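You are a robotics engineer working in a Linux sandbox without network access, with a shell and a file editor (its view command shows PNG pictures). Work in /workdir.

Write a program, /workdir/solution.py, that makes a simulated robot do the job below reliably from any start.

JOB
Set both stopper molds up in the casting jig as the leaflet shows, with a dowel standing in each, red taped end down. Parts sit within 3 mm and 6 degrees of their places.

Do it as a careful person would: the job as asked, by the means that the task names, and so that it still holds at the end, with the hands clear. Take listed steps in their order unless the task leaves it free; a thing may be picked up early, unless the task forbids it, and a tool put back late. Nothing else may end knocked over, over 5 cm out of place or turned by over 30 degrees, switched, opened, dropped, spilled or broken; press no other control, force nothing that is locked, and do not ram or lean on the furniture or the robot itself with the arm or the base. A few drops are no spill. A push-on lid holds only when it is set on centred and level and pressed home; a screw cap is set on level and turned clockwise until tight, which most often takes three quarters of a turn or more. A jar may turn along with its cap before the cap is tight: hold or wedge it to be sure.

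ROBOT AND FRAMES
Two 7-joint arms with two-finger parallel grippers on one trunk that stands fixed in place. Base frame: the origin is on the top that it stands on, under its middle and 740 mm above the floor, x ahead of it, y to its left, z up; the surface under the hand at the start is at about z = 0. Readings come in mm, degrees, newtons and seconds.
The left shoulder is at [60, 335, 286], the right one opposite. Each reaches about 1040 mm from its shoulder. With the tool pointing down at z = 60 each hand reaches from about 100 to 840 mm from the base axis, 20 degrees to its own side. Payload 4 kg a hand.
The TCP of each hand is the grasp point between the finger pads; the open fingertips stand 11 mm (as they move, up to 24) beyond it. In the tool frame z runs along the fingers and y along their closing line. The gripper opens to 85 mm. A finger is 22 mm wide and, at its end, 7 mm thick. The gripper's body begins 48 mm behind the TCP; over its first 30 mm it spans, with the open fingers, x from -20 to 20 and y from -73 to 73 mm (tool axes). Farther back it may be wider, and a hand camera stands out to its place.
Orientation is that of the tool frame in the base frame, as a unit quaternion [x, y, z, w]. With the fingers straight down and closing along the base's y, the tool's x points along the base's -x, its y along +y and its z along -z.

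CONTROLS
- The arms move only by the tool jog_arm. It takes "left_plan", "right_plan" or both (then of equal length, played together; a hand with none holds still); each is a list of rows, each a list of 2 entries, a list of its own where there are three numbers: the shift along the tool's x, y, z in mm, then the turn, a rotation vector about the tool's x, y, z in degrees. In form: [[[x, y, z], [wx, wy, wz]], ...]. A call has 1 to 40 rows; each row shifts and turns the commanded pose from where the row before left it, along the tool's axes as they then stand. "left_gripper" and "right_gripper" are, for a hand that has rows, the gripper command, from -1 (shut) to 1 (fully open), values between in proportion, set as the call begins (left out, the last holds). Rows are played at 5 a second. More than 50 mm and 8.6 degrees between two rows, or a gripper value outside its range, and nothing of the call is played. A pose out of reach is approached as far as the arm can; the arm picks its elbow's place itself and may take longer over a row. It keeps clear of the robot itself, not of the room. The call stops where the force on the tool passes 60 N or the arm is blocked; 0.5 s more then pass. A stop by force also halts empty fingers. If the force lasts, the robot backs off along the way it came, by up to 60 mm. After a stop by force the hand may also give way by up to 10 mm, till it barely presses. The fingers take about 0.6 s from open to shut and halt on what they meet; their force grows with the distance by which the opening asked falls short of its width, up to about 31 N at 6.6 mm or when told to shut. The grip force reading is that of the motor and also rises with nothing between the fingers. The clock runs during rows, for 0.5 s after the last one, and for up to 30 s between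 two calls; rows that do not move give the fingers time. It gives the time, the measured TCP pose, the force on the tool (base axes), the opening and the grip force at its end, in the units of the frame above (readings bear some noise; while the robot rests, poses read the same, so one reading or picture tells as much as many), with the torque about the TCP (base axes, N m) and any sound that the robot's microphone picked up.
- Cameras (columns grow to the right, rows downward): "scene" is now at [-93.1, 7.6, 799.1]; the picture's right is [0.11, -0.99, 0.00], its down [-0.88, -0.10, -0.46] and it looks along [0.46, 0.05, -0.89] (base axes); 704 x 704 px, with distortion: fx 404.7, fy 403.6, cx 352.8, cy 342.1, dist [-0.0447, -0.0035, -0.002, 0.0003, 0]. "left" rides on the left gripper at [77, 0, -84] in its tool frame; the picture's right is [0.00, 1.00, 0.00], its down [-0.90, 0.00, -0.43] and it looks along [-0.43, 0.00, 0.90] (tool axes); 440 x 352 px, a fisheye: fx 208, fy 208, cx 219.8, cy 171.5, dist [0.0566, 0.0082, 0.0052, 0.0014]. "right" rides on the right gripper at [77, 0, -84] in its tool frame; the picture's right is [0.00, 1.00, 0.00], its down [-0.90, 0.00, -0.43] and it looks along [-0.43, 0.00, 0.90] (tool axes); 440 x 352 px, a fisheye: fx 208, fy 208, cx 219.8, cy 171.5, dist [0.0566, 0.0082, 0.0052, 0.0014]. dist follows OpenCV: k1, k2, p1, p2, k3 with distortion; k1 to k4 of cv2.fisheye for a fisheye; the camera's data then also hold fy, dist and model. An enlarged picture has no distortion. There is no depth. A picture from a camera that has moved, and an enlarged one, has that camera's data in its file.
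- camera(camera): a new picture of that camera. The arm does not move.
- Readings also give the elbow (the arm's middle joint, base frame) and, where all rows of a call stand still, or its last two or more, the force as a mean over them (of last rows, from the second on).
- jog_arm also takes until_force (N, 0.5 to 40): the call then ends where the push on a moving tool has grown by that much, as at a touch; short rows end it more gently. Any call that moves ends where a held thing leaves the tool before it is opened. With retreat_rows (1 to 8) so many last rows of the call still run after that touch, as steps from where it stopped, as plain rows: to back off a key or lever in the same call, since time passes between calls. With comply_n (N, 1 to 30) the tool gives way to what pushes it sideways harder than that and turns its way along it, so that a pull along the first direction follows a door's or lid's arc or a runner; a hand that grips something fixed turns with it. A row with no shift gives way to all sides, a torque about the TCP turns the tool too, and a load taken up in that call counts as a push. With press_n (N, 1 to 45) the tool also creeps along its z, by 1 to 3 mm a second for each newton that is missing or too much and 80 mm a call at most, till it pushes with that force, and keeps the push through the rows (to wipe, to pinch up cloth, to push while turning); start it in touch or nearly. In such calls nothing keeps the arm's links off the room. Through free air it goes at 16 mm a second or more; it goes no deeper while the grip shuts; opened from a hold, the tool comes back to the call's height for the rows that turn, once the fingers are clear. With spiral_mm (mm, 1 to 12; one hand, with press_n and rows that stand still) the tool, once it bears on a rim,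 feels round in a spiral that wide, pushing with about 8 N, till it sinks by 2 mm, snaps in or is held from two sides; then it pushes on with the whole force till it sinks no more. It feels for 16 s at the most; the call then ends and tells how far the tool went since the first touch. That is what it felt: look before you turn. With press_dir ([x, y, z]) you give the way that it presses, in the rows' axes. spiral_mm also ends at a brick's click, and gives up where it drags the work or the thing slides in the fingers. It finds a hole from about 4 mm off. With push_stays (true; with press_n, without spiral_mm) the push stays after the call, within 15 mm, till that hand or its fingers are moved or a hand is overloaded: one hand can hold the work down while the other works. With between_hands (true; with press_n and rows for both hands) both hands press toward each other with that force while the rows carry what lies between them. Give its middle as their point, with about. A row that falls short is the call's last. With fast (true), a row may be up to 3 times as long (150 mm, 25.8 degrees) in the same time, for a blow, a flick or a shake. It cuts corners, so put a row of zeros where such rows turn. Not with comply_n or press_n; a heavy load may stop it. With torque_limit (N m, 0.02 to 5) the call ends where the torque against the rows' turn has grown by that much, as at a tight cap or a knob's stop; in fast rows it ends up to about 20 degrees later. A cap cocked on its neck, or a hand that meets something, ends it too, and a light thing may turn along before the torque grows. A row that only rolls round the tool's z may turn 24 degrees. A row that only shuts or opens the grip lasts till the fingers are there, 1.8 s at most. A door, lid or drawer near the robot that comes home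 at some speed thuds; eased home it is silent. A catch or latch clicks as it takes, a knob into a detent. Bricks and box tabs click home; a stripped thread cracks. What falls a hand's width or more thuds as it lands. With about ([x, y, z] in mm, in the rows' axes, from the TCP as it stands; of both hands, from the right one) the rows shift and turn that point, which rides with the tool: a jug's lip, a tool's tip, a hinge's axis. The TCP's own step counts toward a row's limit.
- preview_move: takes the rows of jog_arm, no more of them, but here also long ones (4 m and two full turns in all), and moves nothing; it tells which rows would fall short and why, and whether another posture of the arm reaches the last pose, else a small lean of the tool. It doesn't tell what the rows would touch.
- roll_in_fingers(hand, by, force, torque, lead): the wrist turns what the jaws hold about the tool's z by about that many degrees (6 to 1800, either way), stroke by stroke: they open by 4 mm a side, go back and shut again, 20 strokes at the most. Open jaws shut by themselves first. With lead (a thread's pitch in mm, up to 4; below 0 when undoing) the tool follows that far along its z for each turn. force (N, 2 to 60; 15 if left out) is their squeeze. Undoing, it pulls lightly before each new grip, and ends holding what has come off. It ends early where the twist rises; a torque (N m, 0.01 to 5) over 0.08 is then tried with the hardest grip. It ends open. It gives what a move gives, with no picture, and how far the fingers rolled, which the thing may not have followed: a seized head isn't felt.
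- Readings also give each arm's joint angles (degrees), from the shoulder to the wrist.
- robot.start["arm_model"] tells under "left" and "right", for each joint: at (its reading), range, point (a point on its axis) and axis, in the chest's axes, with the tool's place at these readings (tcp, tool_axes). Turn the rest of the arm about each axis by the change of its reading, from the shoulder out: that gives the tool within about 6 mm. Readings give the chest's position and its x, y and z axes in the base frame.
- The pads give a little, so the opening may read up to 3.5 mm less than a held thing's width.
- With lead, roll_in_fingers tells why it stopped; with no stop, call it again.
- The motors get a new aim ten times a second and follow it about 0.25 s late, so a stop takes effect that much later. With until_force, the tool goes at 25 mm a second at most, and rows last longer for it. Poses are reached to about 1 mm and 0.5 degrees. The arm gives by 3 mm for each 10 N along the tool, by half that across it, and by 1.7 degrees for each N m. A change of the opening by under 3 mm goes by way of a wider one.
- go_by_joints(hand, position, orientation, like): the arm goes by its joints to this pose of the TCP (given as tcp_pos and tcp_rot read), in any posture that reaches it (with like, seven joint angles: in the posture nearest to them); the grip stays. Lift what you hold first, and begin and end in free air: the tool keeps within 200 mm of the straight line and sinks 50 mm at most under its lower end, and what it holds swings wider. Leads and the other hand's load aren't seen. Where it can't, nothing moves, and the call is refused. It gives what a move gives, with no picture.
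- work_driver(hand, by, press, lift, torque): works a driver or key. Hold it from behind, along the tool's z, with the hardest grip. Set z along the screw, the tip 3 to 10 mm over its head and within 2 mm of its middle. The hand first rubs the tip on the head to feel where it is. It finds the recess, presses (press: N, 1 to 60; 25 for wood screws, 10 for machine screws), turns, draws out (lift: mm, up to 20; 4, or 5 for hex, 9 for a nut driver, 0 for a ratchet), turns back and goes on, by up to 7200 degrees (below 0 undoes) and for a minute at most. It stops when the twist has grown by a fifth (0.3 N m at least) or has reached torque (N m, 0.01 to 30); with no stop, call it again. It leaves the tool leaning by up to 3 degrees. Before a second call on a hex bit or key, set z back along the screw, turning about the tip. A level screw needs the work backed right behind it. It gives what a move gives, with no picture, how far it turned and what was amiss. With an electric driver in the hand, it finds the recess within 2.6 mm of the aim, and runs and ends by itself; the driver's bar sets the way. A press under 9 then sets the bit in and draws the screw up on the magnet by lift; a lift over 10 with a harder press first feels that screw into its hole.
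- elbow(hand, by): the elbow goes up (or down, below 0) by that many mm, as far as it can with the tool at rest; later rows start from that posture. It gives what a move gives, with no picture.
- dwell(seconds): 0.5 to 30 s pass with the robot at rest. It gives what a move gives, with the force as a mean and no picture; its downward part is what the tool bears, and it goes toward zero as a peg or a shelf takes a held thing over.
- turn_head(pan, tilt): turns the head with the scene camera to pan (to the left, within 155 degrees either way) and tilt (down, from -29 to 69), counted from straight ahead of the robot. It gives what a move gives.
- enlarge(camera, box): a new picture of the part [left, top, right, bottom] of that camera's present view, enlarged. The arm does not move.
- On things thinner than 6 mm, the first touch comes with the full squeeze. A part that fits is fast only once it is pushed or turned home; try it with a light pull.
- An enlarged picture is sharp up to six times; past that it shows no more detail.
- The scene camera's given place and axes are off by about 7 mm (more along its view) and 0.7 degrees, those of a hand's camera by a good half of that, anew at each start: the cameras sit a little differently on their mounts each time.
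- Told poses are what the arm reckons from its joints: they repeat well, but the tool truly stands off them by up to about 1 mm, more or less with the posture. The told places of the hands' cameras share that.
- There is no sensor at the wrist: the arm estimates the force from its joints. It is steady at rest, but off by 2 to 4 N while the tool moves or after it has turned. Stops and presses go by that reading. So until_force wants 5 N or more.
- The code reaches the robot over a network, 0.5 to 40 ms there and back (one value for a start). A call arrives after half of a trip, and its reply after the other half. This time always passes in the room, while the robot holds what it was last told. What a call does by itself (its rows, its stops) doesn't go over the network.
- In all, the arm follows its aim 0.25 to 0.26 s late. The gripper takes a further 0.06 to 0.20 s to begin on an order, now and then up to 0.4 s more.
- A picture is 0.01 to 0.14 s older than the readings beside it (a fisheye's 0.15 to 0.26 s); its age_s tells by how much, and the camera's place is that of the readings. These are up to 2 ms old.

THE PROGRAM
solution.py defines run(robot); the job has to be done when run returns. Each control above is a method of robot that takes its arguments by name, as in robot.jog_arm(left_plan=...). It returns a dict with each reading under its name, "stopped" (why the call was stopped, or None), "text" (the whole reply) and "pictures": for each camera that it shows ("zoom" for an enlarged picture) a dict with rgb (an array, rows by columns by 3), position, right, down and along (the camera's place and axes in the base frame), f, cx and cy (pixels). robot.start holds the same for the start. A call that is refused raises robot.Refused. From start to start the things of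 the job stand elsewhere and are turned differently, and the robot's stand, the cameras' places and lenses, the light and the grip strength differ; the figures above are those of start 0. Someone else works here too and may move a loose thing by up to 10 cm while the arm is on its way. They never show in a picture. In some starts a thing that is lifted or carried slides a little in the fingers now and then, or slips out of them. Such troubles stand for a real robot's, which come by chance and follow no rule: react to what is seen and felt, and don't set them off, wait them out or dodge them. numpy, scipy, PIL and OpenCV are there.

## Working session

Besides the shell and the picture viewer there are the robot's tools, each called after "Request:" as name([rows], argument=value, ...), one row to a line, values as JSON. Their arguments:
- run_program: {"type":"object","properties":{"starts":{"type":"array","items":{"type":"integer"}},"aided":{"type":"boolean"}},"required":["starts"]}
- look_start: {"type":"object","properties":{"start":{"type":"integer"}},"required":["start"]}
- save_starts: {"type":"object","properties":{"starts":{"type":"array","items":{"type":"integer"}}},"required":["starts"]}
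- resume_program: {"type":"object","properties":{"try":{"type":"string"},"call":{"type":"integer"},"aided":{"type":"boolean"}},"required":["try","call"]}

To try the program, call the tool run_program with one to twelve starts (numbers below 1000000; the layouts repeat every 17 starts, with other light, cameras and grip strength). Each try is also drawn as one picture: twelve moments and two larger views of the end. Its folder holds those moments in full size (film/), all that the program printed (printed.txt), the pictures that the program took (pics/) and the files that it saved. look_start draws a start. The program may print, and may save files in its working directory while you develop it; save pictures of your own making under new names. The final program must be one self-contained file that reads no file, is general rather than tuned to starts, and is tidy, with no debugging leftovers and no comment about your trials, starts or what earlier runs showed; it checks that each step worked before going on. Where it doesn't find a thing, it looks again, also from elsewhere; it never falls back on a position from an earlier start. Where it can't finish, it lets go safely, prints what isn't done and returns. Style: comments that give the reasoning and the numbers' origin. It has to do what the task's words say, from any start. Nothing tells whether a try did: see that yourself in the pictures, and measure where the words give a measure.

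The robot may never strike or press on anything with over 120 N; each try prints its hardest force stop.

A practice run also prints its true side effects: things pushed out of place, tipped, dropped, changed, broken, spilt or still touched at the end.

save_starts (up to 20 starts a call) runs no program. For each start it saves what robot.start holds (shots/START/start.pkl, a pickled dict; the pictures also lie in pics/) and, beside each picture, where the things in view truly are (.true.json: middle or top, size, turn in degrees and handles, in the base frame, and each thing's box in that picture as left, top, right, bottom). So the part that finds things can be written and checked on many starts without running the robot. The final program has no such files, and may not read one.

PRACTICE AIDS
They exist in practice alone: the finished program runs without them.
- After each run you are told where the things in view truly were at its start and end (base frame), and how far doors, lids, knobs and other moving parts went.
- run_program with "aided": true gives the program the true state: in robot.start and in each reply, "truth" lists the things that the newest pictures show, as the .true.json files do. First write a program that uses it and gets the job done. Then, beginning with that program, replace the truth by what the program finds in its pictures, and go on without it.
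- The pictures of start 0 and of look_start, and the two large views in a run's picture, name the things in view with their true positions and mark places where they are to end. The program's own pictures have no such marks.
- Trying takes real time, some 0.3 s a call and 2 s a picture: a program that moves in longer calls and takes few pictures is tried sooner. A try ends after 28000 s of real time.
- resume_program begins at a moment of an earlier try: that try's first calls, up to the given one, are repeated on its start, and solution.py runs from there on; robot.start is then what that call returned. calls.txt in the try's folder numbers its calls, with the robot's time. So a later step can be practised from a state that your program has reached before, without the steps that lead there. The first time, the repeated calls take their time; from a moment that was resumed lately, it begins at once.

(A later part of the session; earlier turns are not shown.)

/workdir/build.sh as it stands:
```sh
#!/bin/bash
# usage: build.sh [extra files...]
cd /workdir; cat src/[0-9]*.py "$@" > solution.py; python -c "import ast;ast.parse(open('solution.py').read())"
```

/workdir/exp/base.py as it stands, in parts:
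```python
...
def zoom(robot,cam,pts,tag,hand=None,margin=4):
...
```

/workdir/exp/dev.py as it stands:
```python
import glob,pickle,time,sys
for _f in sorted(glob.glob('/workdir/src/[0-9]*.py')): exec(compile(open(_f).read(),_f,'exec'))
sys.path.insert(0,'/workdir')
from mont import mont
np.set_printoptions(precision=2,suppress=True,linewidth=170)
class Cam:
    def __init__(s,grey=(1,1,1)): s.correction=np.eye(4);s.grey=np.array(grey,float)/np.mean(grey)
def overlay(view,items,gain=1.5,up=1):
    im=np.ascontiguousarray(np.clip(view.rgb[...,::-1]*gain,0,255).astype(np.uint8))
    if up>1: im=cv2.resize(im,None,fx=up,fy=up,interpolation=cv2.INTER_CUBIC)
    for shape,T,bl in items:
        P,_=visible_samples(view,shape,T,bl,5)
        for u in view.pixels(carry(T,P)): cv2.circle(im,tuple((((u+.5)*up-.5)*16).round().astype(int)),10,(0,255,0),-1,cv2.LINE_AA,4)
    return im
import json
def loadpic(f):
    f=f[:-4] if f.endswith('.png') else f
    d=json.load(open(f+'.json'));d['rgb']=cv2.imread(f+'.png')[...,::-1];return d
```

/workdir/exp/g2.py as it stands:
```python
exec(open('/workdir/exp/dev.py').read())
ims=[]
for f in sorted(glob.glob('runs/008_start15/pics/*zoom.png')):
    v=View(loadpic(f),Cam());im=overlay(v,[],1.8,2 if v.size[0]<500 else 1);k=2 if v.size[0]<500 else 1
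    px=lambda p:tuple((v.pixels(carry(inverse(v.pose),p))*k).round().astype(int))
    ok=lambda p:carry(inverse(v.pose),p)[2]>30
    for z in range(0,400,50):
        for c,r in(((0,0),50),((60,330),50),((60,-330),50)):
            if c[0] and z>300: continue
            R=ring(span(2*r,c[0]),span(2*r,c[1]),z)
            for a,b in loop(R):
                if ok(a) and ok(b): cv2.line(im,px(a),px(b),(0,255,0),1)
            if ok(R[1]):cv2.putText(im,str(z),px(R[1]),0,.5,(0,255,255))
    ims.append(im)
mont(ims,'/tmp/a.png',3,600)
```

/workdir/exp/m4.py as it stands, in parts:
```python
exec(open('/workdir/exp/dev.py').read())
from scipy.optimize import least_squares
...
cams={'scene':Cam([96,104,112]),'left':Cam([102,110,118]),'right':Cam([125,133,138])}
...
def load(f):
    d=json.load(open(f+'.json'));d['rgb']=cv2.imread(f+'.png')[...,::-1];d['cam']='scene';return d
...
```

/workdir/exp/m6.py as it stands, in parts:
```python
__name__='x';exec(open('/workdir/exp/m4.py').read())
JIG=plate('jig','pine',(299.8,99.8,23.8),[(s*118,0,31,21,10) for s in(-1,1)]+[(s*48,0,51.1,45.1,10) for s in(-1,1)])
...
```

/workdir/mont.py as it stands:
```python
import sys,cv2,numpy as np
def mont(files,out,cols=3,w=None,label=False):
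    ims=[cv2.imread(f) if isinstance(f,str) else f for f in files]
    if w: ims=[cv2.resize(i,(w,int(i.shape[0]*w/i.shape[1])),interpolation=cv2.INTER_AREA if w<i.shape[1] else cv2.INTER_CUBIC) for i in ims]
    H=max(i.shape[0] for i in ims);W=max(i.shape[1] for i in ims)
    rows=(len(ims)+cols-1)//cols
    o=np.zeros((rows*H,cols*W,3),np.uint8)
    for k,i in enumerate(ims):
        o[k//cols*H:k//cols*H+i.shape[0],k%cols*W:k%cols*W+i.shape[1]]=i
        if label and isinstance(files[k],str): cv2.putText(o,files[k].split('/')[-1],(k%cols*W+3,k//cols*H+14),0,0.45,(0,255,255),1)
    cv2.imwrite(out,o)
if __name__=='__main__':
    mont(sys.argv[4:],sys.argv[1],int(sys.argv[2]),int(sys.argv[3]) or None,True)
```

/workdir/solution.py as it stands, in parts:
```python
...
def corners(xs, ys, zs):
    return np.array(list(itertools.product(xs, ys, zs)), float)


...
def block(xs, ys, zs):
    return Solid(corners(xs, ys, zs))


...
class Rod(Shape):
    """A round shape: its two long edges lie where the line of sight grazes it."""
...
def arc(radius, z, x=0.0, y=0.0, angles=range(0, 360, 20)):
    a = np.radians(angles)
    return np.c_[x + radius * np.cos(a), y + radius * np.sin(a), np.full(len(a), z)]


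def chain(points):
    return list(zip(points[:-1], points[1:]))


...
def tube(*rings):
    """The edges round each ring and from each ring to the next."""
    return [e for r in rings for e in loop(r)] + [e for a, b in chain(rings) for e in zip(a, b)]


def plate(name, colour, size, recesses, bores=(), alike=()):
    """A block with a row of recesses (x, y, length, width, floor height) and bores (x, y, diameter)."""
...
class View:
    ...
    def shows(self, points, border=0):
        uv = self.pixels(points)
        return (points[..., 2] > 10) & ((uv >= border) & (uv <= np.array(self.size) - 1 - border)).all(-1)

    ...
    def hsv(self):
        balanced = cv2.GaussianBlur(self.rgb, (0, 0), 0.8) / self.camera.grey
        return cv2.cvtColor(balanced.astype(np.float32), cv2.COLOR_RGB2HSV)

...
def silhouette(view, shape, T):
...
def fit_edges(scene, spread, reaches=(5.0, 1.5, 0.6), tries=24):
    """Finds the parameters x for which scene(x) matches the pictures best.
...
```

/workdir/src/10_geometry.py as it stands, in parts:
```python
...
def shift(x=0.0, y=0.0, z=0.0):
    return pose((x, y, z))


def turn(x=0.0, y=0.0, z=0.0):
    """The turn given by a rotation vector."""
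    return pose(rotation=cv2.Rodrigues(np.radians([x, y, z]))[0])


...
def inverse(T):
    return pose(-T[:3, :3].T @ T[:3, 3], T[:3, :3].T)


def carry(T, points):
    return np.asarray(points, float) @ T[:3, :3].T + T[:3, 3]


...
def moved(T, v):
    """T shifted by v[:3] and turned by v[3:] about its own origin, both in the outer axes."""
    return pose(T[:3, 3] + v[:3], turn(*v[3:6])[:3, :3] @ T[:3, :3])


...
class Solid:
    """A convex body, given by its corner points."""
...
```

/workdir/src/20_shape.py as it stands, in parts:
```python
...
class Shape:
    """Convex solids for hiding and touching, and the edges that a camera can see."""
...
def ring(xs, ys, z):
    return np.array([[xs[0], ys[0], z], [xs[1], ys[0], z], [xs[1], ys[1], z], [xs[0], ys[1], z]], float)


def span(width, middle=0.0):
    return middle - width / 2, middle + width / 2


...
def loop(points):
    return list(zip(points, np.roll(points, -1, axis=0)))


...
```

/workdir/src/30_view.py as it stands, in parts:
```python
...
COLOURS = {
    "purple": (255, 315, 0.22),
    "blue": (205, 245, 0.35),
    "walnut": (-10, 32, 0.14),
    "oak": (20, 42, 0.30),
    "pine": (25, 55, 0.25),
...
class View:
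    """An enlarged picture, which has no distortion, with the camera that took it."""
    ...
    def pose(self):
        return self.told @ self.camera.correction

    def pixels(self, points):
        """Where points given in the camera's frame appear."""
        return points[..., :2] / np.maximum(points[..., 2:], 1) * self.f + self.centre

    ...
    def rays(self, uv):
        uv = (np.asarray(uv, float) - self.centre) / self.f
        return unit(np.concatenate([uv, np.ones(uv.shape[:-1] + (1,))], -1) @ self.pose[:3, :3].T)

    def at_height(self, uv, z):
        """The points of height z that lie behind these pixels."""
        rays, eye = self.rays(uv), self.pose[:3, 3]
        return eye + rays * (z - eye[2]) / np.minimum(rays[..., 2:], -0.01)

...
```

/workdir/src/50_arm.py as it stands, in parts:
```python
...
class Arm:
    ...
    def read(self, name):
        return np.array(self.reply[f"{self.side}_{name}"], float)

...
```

Request:
run_program(starts=[15], aided=true)

```text
start 15: the program ran to its end; ended at 69 s after 48 calls; force stops 0; side effects: none; picture: runs/008_start15/film.png
truly, at the start (base frame, mm): mold half middle [87.0, 37.0, 23.0], turned -32.0 degrees; mold half middle [111.0, 133.0, 23.0], turned -160.0 degrees; mold half middle [93.0, 230.0, 23.0], turned -48.0 degrees; mold half middle [104.0, -67.0, 23.0], turned 103.0 degrees; mold collar middle [549.0, 154.0, 10.0], turned -95.0 degrees; upright middle [244.0, -431.0, 62.0], turned 106.0 degrees; taped dowel middle [350.0, -335.0, 89.0], turned -90.0 degrees; upright middle [399.0, -282.0, 62.0], turned 142.0 degrees; taped dowel middle [350.0, -415.0, 89.0], turned -90.0 degrees; bridge bar middle [224.0, -168.0, 10.0], turned -87.0 degrees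; brass post middle [392.0, -540.0, 93.0], turned -90.0 degrees; leaflet middle [551.0, -181.0, 133.0], turned -90.0 degrees; long stem middle [392.0, -580.0, 55.0], turned -90.0 degrees; short stem middle [348.0, -560.0, 35.0], turned -90.0 degrees; long stem middle [392.0, -620.0, 55.0], turned -90.0 degrees; short stem middle [348.0, -600.0, 35.0], turned -90.0 degrees
truly, at the end (base frame, mm): mold half middle [87.0, 37.0, 23.0], turned -32.0 degrees; mold half middle [111.0, 133.0, 23.0], turned -160.0 degrees; mold half middle [93.0, 230.0, 23.0], turned -48.0 degrees; mold half middle [104.0, -67.0, 23.0], turned 103.0 degrees; mold collar middle [549.0, 154.0, 10.0], turned -95.0 degrees; upright middle [244.0, -431.0, 62.0], turned 106.0 degrees; taped dowel middle [350.0, -335.0, 89.0], turned -90.0 degrees; upright middle [399.0, -282.0, 62.0], turned 142.0 degrees; taped dowel middle [350.0, -415.0, 89.0], turned -90.0 degrees; bridge bar middle [224.0, -168.0, 10.0], turned -87.0 degrees; red scrap tray middle [330.0, 630.0, 13.0], turned -90.0 degrees; amber pane middle [470.0, 645.0, 52.0], turned -90.0 degrees; amber pane middle [415.0, 828.0, 56.0], turned 0.0 degrees
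(69, 185, 42) [True, False, False]
(30, 185, 42) [True, False, False]
(0, 185, 42) [True, False, False]
(75, 82, 42) [True, False, True]
(87, 37, 42) [False, False, False]
(87, 0, 42) [False, False, True]
(110, 0, 42) [False, False, True]
(130, 0, 42) [True, False, True]
(60, 0, 200) [True, False, True]
(30, 0, 200) [False, False, True]
(0, 0, 200) [False, False, False]
```

```bash
cd /workdir; sed -i "s#sorted(glob.glob('runs/007_start15/pics/\*zoom.png'))+.*:#sorted(glob.glob('runs/008_start15/pics/*zoom.png')):#; s/range(0,800,100)/range(0,400,50)/" exp/g2.py; python exp/g2.py
```

```text
(no output)
```

View /tmp/a.png

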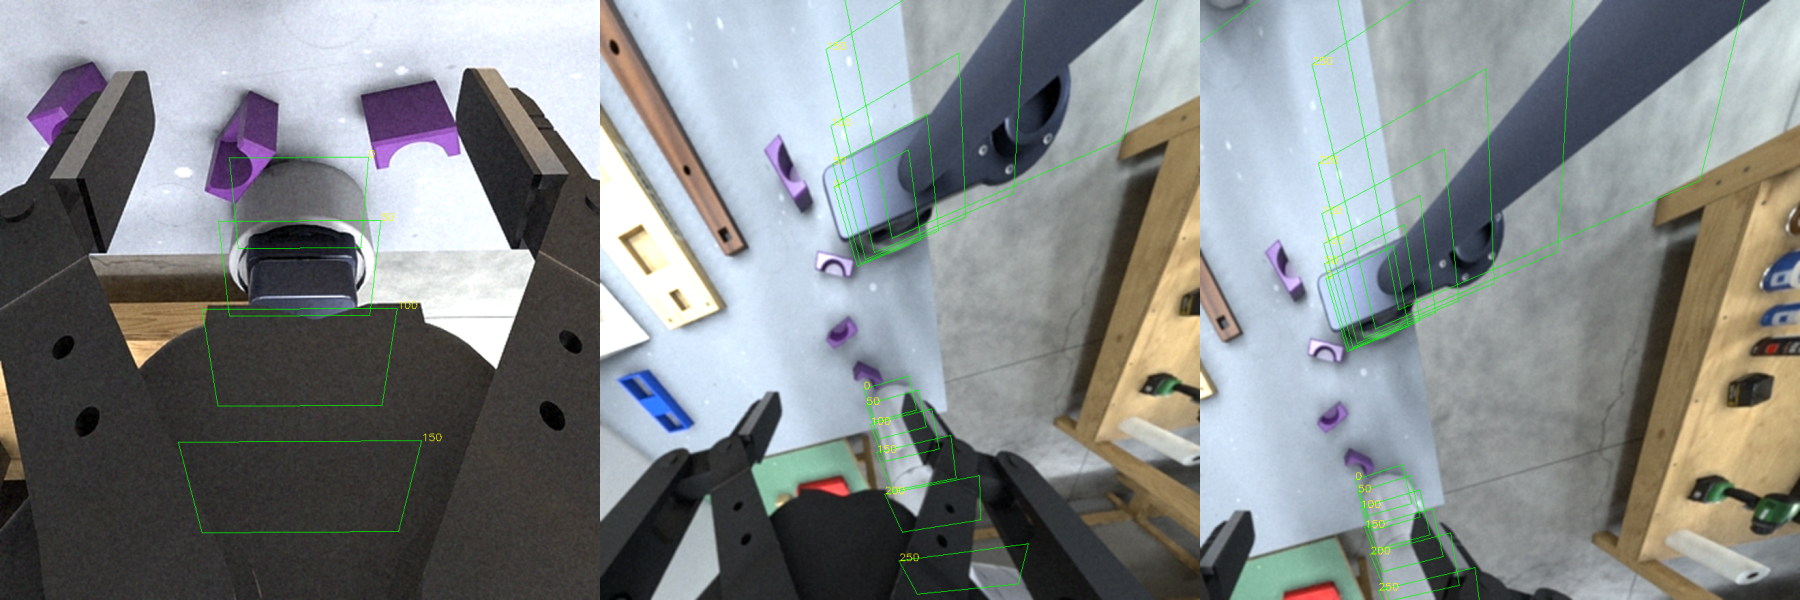

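```bash
cd /workdir; cat > exp/g3.py <<'E'
exec(open('/workdir/exp/dev.py').read())
V=[View(loadpic(f),Cam()) for f in sorted(glob.glob('runs/008_start15/pics/*zoom.png'))+['runs/006_start15/pics/009_zoom.png']]
def tri(obs):
    A=np.zeros((3,3));b=np.zeros(3)
    for i,uv in obs:
        v=V[i];d=v.rays(np.array(uv)*v.size[0]/600);M=np.eye(3)-np.outer(d,d);A+=M;b+=M@v.pose[:3,3]
    return np.linalg.solve(A,b)
print(tri([(0,(248,305)),(1,(236,243)),(2,(129,334)),(3,(453,510))]))
print(tri([(0,(356,305)),(1,(223,166)),(2,(116,274)),(3,(518,510))]))
print(tri([(1,(320,168)),(2,(195,272)),(3,(485,585))]))
print(V[0].at_height(np.array([[300,160]])*440/600,0),V[0].at_height(np.array([[300,258]])*440/600,75))
print('pole',V[2].at_height(np.array([[400,0],[560,0],[455,20]])*440/600,300))
v=View(loadpic('runs/006_start15/pics/008_zoom.png'),Cam());print(v.pose[:3,3],[v.at_height(np.array([[255,599],[343,599]])*704/600,z) for z in(500,600,700)])
# leaflet
__name__='x';exec(open('/workdir/exp/m4.py').read())
COLOURS['paper']=(-180,540,-1)
def leaf(d):
    F=ring(span(420),(0,d['H']),0);B=F-[0,0,2];T=turn(x=d['a'])
    return Shape('leaf','paper',[Solid(carry(T,np.r_[F,B]))],loop(carry(T,F)))
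z=[z for z in S if z['tag']=='leaf'][0];v=View(z,cams['scene'])
T0=shift(335,-20)@turn(z=-90);Tf=moved(shift(340,-22)@turn(z=-90),np.array([-2.26,-10.83,-3.96,-0.34,0.19,-0.36]));v.camera.correction=inverse(v.told)@T0@inverse(Tf)@v.told
from scipy.optimize import least_squares
m=(v.rgb.mean(2)>138).astype(np.uint8);m=cv2.morphologyEx(m,cv2.MORPH_OPEN,np.ones((2,2)));c=max(cv2.findContours(m,0,2)[0],key=cv2.contourArea);q=cv2.approxPolyDP(cv2.convexHull(c),15,True)[:,0];print(q)
def res(x):
    uv=v.pixels(carry(inverse(v.pose)@shift(x[0],x[1],2)@turn(z=x[2])@turn(x=x[3]),ring(span(x[5]),(0,x[4]),0)))
    return (uv-q[np.argmin(norm(uv[:,None]-q,axis=2),1)]).ravel()
r=least_squares(res,[511,-53,-89,62,300,420]);print(r.x,r.fun)
E
python exp/g3.py
```

```text
[ 74.78  30.38 113.58]
[ 70.01 -27.63 111.03]
[ -4.11   5.35 125.52]
[[47.24 -0.83 -0.  ]] [[52.17 -0.44 75.  ]]
pole [[-14.65   2.47 300.  ]
 [-54.    17.15 300.  ]
 [-28.92  10.94 300.  ]]
[-91.7  -0.1 799.9] [array([[-194.72,   34.41,  500.  ],
       [-194.78,  -31.03,  500.  ]]), array([[-160.37,   22.9 ,  600.  ],
       [-160.41,  -20.71,  600.  ]]), array([[-126.02,   11.39,  700.  ],
       [-126.04,  -10.4 ,  700.  ]])]
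[[656 155]
 [604 555]
 [126 576]
 [ 72 178]]
[515.16 -56.37 -88.81  60.12 300.7  420.62] [ 0.1   0.05  0.05 -0.06 -0.04  0.13 -0.09 -0.12]
```

```bash
cd /workdir
cat > src/25_kit.py <<'E'
# All sizes below were measured in enlarged pictures of the kit, to about 0.2 mm.
MOLD_X, UPRIGHT_X = 48.0, 118.0         # from the jig's middle to a pocket, and to a slot
JIG_TOP, JIG_FLOOR = 24.0, 10.0         # heights of its face, and of the floor of pockets and slots
HALF_TOP, HALF_FLOOR = 46.0, 12.0       # heights of a mold half, and of the floor of its hollow
SHOULDER, TENON_TOP = 100.0, 124.0      # heights on an upright
BAR_HEIGHT = 20.0
DOWEL_LENGTH, TAPE_LENGTH = 170.0, 55.0
SIDES = (-1, 1)
HALF_TURNS = ((0, 0, 180), (180, 0, 0), (0, 180, 0))


def mold_half():
    """A block with a 2 mm chamfer round its top and half a cone cut out of its +y face."""
    foot, neck = (ring(span(49.8), span(21.8), z) for z in (0, HALF_TOP - 2))
    top = ring(span(46), span(18), HALF_TOP)
    mouth = arc(17.8, HALF_TOP, y=11, angles=np.linspace(186.5, 353.5, 13))
    floor = arc(13.5, HALF_FLOOR, y=10.9, angles=np.linspace(180, 360, 13))
    lips = arc(17.5, HALF_TOP - 2, y=10.9, angles=[180, 360])
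    round_back = [3, 0, 1, 2]
    edges = (loop(foot) + list(zip(foot, neck)) + list(zip(neck, top)) + loop(floor)
             + chain(np.r_[floor[:1], lips[:1], neck[round_back], lips[1:], floor[-1:]])
             + loop(np.r_[top[round_back], mouth[::-1]]))
    # The wall is cut into convex wedges, each from a piece of the cone to the nearest corners.
    wedges = (([0, 2], [3, 0]), ([2, 4], [0]), ([4, 6], [0]), ([6], [0, 1]),
              ([6, 8], [1]), ([8, 10], [1]), ([10, 12], [1, 2]), ([1], [3, 0]), ([11], [1, 2]))
    solids = [Solid(np.r_[mouth[a], floor[a], foot[c], neck[c], top[c]]) for a, c in wedges[:7]]
    return Shape("mold half", "purple", solids + [Solid(np.r_[foot, foot + [0, 0, HALF_FLOOR]])], edges)


def upright():
    """A post with a square tenon, whose tip has a 2 mm chamfer."""
    body = [ring(span(29.9), span(19.9), z) for z in (0, SHOULDER)]
    tenon = [ring(span(w), span(w), z) for w, z in ((14, SHOULDER), (14, TENON_TOP - 2), (10, TENON_TOP))]
    return Shape("upright", "oak", [Solid(np.vstack(body)), Solid(np.vstack(tenon))],
                 tube(*body) + tube(*tenon), HALF_TURNS[:1])


def dowel():
    """The taped end is at z = 0.  Both ends have a 1 mm chamfer."""
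    rings = [arc(3, 0), arc(4, 1), arc(4, DOWEL_LENGTH - 1), arc(3, DOWEL_LENGTH)]
    edges = [e for r in rings + [arc(4, TAPE_LENGTH)] for e in loop(r)]
    return Rod("dowel", "dowel", [Solid(np.vstack(rings))], edges, [(0, 0, a) for a in range(20, 360, 20)])


def leaflet():
    """A 420 x 300 mm sheet that leans at 60 degrees on a prop; the origin is under its lower edge."""
    sheet = carry(shift(z=3) @ turn(x=60), ring(span(420), (0, 300), 0))
    return Shape("leaflet", "paper", [Solid(np.r_[sheet, ring(span(420), (0, 195), 0)])], loop(sheet))


HALF, UPRIGHT, DOWEL, LEAFLET = mold_half(), upright(), dowel(), leaflet()
JIG = plate("jig", "pine", (299.8, 99.8, JIG_TOP),
            [(s * x, 0, length, width, JIG_FLOOR) for s in SIDES
             for x, length, width in ((MOLD_X, 51.1, 45.1), (UPRIGHT_X, 30.9, 20.9))], alike=HALF_TURNS[:1])
RACK = plate("dowel rack", "pine", (149.9, 89.9, 26), [(s * 40, 22, 31.5, 21.5, 4) for s in SIDES])
RACK_HOLES = [shift(s * 40, -25, 4) for s in SIDES]
COLLAR = plate("collar", "blue", (155.8, 53.8, 20), [(s * MOLD_X, 0, 51.2, 45.2, 0) for s in SIDES],
               alike=HALF_TURNS)
BAR = plate("bridge bar", "walnut", (275.8, 31.8, BAR_HEIGHT),
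            [(s * UPRIGHT_X, 0, 15.5, 15.5, 0) for s in SIDES],
            bores=[(s * MOLD_X, 0, 9.4) for s in SIDES], alike=HALF_TURNS)


def post(radius, heights, x=0.0, y=0.0):
    return Solid(np.vstack([arc(radius, z, x, y, range(0, 360, 30)) for z in heights]))


def fingertip(gap):
    """How far beyond the TCP the fingers end: they swing on 57 mm links, from 11 (open) to 24."""
    return np.sqrt(57.0 ** 2 - (gap / 2 - 6) ** 2) - 33


@functools.lru_cache(maxsize=None)
def hand(gap):
    """The gripper and wrist in the tool frame, measured in pictures of them from two sides."""
    y, z = gap / 2, fingertip(gap)
    solids = []
    for s in SIDES:
        links = [(x * width, s * b, c) for x in SIDES for width, b, c in (
            (20, y + 1, z - 39), (20, y + 15, z - 39), (14, y + 31, z - 44), (14, y + 31, z - 53),
            (14, 68, -82), (14, 68, -98), (20, 5, -85))]
        solids += [block(span(22), (s * y, s * (y + 7)), (z - 38, z)),
                   block(span(16), (s * (y + 6), s * (y + 14.5)), (z - 40, z - 6)), Solid(links)]
    palm = Solid(np.r_[ring(span(40), span(40), -46), ring(span(40), span(84), -78), ring(span(76), span(84), -112)])
    return Shape("hand", None, solids + [
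        palm, post(47, (-355, -110)), block((-54, -30), span(36), (-122, -84)),
        block((30, 97), span(36), (-118, -78)), block((30, 82), span(94), (-175, -126))], [])


# The robot's own fixed parts: the foot, bracket and pole of the head, and the arms' bases.
TRUNK = Shape("trunk", None, [post(49, (0, 65)), block((-60, 77), span(62), (60, 116)),
                              Solid(np.r_[arc(22, 110, x=-5), arc(22, 720, x=-125)])], [])
ARM_BASE = Shape("arm base", None, [post(52, (0, 200)), post(85, (200, 345))], [])


E
python - <<'E'
s=open('src/25_kit.py').read()
s=s.replace("""([10, 12], [1, 2]), ([1], [3, 0]), ([11], [1, 2]))""","([10, 12], [1, 2]))").replace("wedges[:7]","wedges")
open('src/25_kit.py','w').write(s)
E
cat > exp/c2.py <<'E'
exec(open('/workdir/exp/dev.py').read())
SH={'mold half':HALF,'mold collar':COLLAR,'upright':UPRIGHT,'bridge bar':BAR,'taped dowel':DOWEL}
def truth(st):
    th=json.load(open(f'shots/{st%17}/pics/000_scene.true.json'))['things'];out=[]
    for t in th:
        if t['name'] in SH: out.append((SH[t['name']],shift(*t['centre'][:2],t['foot_top_z'][0])@turn(z=t['yaw'])))
    d=np.mean([T[:3,3] for s,T in out if s is DOWEL],0)
    return out+[(JIG,shift(d[0]-15,d[1]+255)@turn(z=-90)),(RACK,shift(d[0]+25,d[1])@turn(z=-90))]
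if __name__=='__main__':
  sets=[(st,f,'scene') for st in(0,5,15) for f in (f'runs/006_start{st}/pics/009_zoom',f'runs/006_start{st}/pics/010_zoom')]+[(2,f'runs/004_start2/pics/{n}_zoom','left') for n in('014','040','048','061','071','078')]+[(2,f'runs/004_start2/pics/{n}_zoom','right') for n in('101','114','118','126','133')]
  for st,f,c in sets:
    g={(0,'scene'):[88,92,98],(5,'scene'):[98,92,90],(15,'scene'):[93,99,106],(2,'left'):[102,110,118],(2,'right'):[125,133,138]}[st,c]
    v=View(loadpic(f),Cam(g));TT=truth(st)
    px=v.rgb.reshape(-1,3);px=px[np.ptp(px,axis=1)<.25*px.max(1)];g=np.median(px/px.mean(1,keepdims=True),0);v.camera.grey=g
    if c=='scene':
        J=TT[-2][1];r=fit_edges(lambda x:[(v,JIG,inverse(v.pose)@moved(J,x),[])],[10,10,6,.5,.5,.5],(30,8,2),tries=60);v.camera.correction=inverse(v.told)@J@inverse(moved(J,r.x))@v.told
    print(st,f[-8:],g,np.median(px));seen=set()
    for s,T in TT:
        Tc=inverse(v.pose)@T
        if not v.shows(carry(Tc,s.middle),20) or s in seen: continue
        r=fit_edges(lambda x:[(v,s,inverse(v.pose)@moved(T,x),[])],[4,4,4,.5,.5,1],(10,3,1));Tc=inverse(v.pose)@moved(T,r.x);seen.add(s)
        m=cv2.erode(silhouette(v,s,Tc),np.ones((3,3)))>0;h=v.hsv[m];h[:,0]=(h[:,0]+30)%360-30
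        P=np.percentile(h,[5,50,95],axis=0);print(f'   {s.name:11} q{r.quality:.2f}',P[:,0].round(),P[:,1],P[:,2].round(), r.x[:2] if s in(RACK,DOWEL) else '')
E
python exp/c2.py
```

```text
0 009_zoom [0.95 0.98 1.06] 87.0
   mold half   q0.93 [272. 278. 286.] [0.33 0.43 0.52] [39. 51. 80.] 
   collar      q1.00 [222. 223. 226.] [0.57 0.74 0.83] [ 40.  92. 121.] 
   upright     q0.96 [27. 29. 31.] [0.37 0.5  0.54] [ 61.  86. 134.] 
   bridge bar  q0.98 [ 6. 21. 23.] [0.14 0.29 0.38] [30. 76. 88.] 
   jig         q0.92 [34. 36. 38.] [0.32 0.41 0.44] [ 60. 153. 163.] 
0 010_zoom [0.96 0.98 1.06] 91.0
   mold half   q1.00 [269. 280. 285.] [0.2  0.47 0.54] [35. 49. 78.] 
   upright     q0.97 [29. 31. 32.] [0.42 0.48 0.53] [ 54.  69. 128.] 
   dowel       q0.88 [ 7. 34. 37.] [0.28 0.35 0.77] [ 80.  87. 147.] [0.26 0.3 ]
   bridge bar  q0.99 [ 7. 21. 24.] [0.13 0.28 0.38] [29. 74. 86.] 
   jig         q0.93 [34. 37. 38.] [0.32 0.4  0.43] [ 59. 150. 159.] 
   dowel rack  q0.91 [30. 36. 38.] [0.35 0.41 0.52] [ 48. 138. 157.] [ 1.1  -0.09]
5 009_zoom [1.04 0.98 0.97] 87.0
   mold half   q0.94 [269. 279. 286.] [0.2  0.34 0.45] [50. 67. 92.] 
   collar      q0.99 [221. 223. 225.] [0.64 0.79 0.86] [ 41.  78. 114.] 
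   bridge bar  q1.00 [17. 22. 24.] [0.3  0.43 0.5 ] [27. 63. 80.] 
   jig         q0.94 [35. 38. 38.] [0.33 0.39 0.43] [ 69. 156. 164.] 
5 010_zoom [1.06 0.98 0.97] 92.0
   mold half   q0.87 [267. 280. 285.] [0.15 0.3  0.6 ] [ 38.  75. 105.] 
   upright     q0.98 [30. 31. 32.] [0.41 0.48 0.53] [ 57.  75. 108.] 
   dowel       q0.96 [10. 35. 39.] [0.27 0.34 0.74] [ 90.  97. 149.] [0.02 0.16]
   bridge bar  q1.00 [18. 22. 24.] [0.29 0.42 0.49] [27. 62. 78.] 
   jig         q0.90 [36. 39. 40.] [0.32 0.38 0.42] [ 68. 155. 162.] 
   dowel rack  q0.86 [34. 38. 39.] [0.32 0.38 0.47] [ 62. 143. 157.] [ 0.44 -0.14]
15 009_zoom [0.95 1.   1.05] 88.0
   mold half   q0.76 [235. 278. 284.] [0.14 0.26 0.4 ] [ 37.  76. 104.] 
   collar      q0.99 [221. 222. 225.] [0.6  0.8  0.87] [ 44.  84. 122.] 
   jig         q0.91 [34. 36. 38.] [0.32 0.39 0.42] [ 72. 170. 181.] 
15 010_zoom [0.95 1.   1.06] 99.0
   mold half   q0.64 [239. 279. 285.] [0.14 0.26 0.4 ] [ 36.  75. 104.] 
   upright     q0.98 [29. 31. 33.] [0.4  0.48 0.54] [ 64.  79. 135.] 
   dowel       q0.91 [ 9. 35. 38.] [0.28 0.37 0.78] [ 85.  91. 160.] [ 0.23 -0.28]
   bridge bar  q0.99 [10. 20. 24.] [0.13 0.31 0.39] [32. 80. 96.] 
   jig         q0.93 [34. 37. 39.] [0.32 0.39 0.42] [ 67. 168. 178.] 
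   dowel rack  q0.95 [31. 36. 38.] [0.34 0.4  0.52] [ 52. 149. 168.] [-0.56 -0.24]
2 014_zoom [0.92 1.   1.09] 78.0
   mold half   q1.00 [273. 283. 286.] [0.34 0.53 0.73] [23. 31. 74.] 
   bridge bar  q0.89 [10. 21. 35.] [0.1  0.35 0.46] [14. 58. 83.] 
   jig         q0.78 [34. 35. 36.] [0.4  0.42 0.47] [ 52. 111. 156.] 
2 040_zoom [0.91 0.99 1.1 ] 77.0
   mold half   q0.92 [275. 282. 288.] [0.33 0.42 0.55] [28. 32. 66.] 
2 048_zoom [0.91 0.99 1.1 ] 76.0
   mold half   q0.91 [276. 282. 288.] [0.4  0.52 0.76] [23. 35. 62.] 
2 061_zoom [0.91 0.99 1.1 ] 77.0
   collar      q0.96 [222. 224. 228.] [0.56 0.66 0.83] [ 22.  82. 112.] 
2 071_zoom [0.91 1.   1.09] 67.0
   mold half   q0.93 [276. 284. 287.] [0.4  0.54 0.75] [19. 28. 73.] 
   bridge bar  q0.78 [13. 21. 23.] [0.11 0.34 0.46] [11. 48. 85.] 
   jig         q1.00 [34. 35. 36.] [0.4  0.42 0.48] [ 68. 127. 163.] 
2 078_zoom [0.91 0.99 1.09] 82.0
2 101_zoom [0.93 1.   1.07] 83.0
   upright     q1.00 [29. 31. 33.] [0.44 0.53 0.57] [ 51.  70. 105.] 
   bridge bar  q0.99 [15. 20. 24.] [0.16 0.25 0.36] [51. 88. 98.] 
   jig         q1.00 [34. 36. 38.] [0.39 0.42 0.49] [ 43. 108. 151.] 
2 114_zoom [0.94 1.   1.06] 79.0
   upright     q0.96 [29. 31. 32.] [0.47 0.51 0.56] [ 67.  83. 105.] 
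2 118_zoom [0.95 1.   1.05] 60.0
   upright     q0.93 [29. 31. 33.] [0.5  0.55 0.6 ] [40. 57. 66.] 
2 126_zoom [0.93 1.   1.07] 98.0
   dowel       q0.75 [15. 35. 38.] [0.32 0.4  0.67] [ 84.  91. 136.] [-2.5  -0.56]
   dowel rack  q0.95 [33. 35. 37.] [0.39 0.42 0.51] [ 57. 147. 169.] [-3.9   0.12]
2 133_zoom [0.93 1.   1.07] 99.0
   dowel       q0.76 [12. 34. 37.] [0.35 0.39 0.68] [ 75.  83. 158.] [ 0.24 -0.58]
   dowel rack  q0.95 [32. 35. 37.] [0.38 0.42 0.51] [ 65. 146. 175.] [ 3.07 -0.31]
```

```bash
cd /workdir && ls && cat build.sh && wc -l src/*.py
```

```text
build.sh
exp
mont.py
pics
runs
shots
solution.py
src
start0
#!/bin/bash
# usage: build.sh [extra files...]
cd /workdir; cat src/[0-9]*.py "$@" > solution.py; python -c "import ast;ast.parse(open('solution.py').read())"
   13 src/00_head.py
   95 src/10_geometry.py
   94 src/20_shape.py
   95 src/25_kit.py
   72 src/30_view.py
  145 src/40_fit.py
  177 src/50_arm.py
  691 total
```

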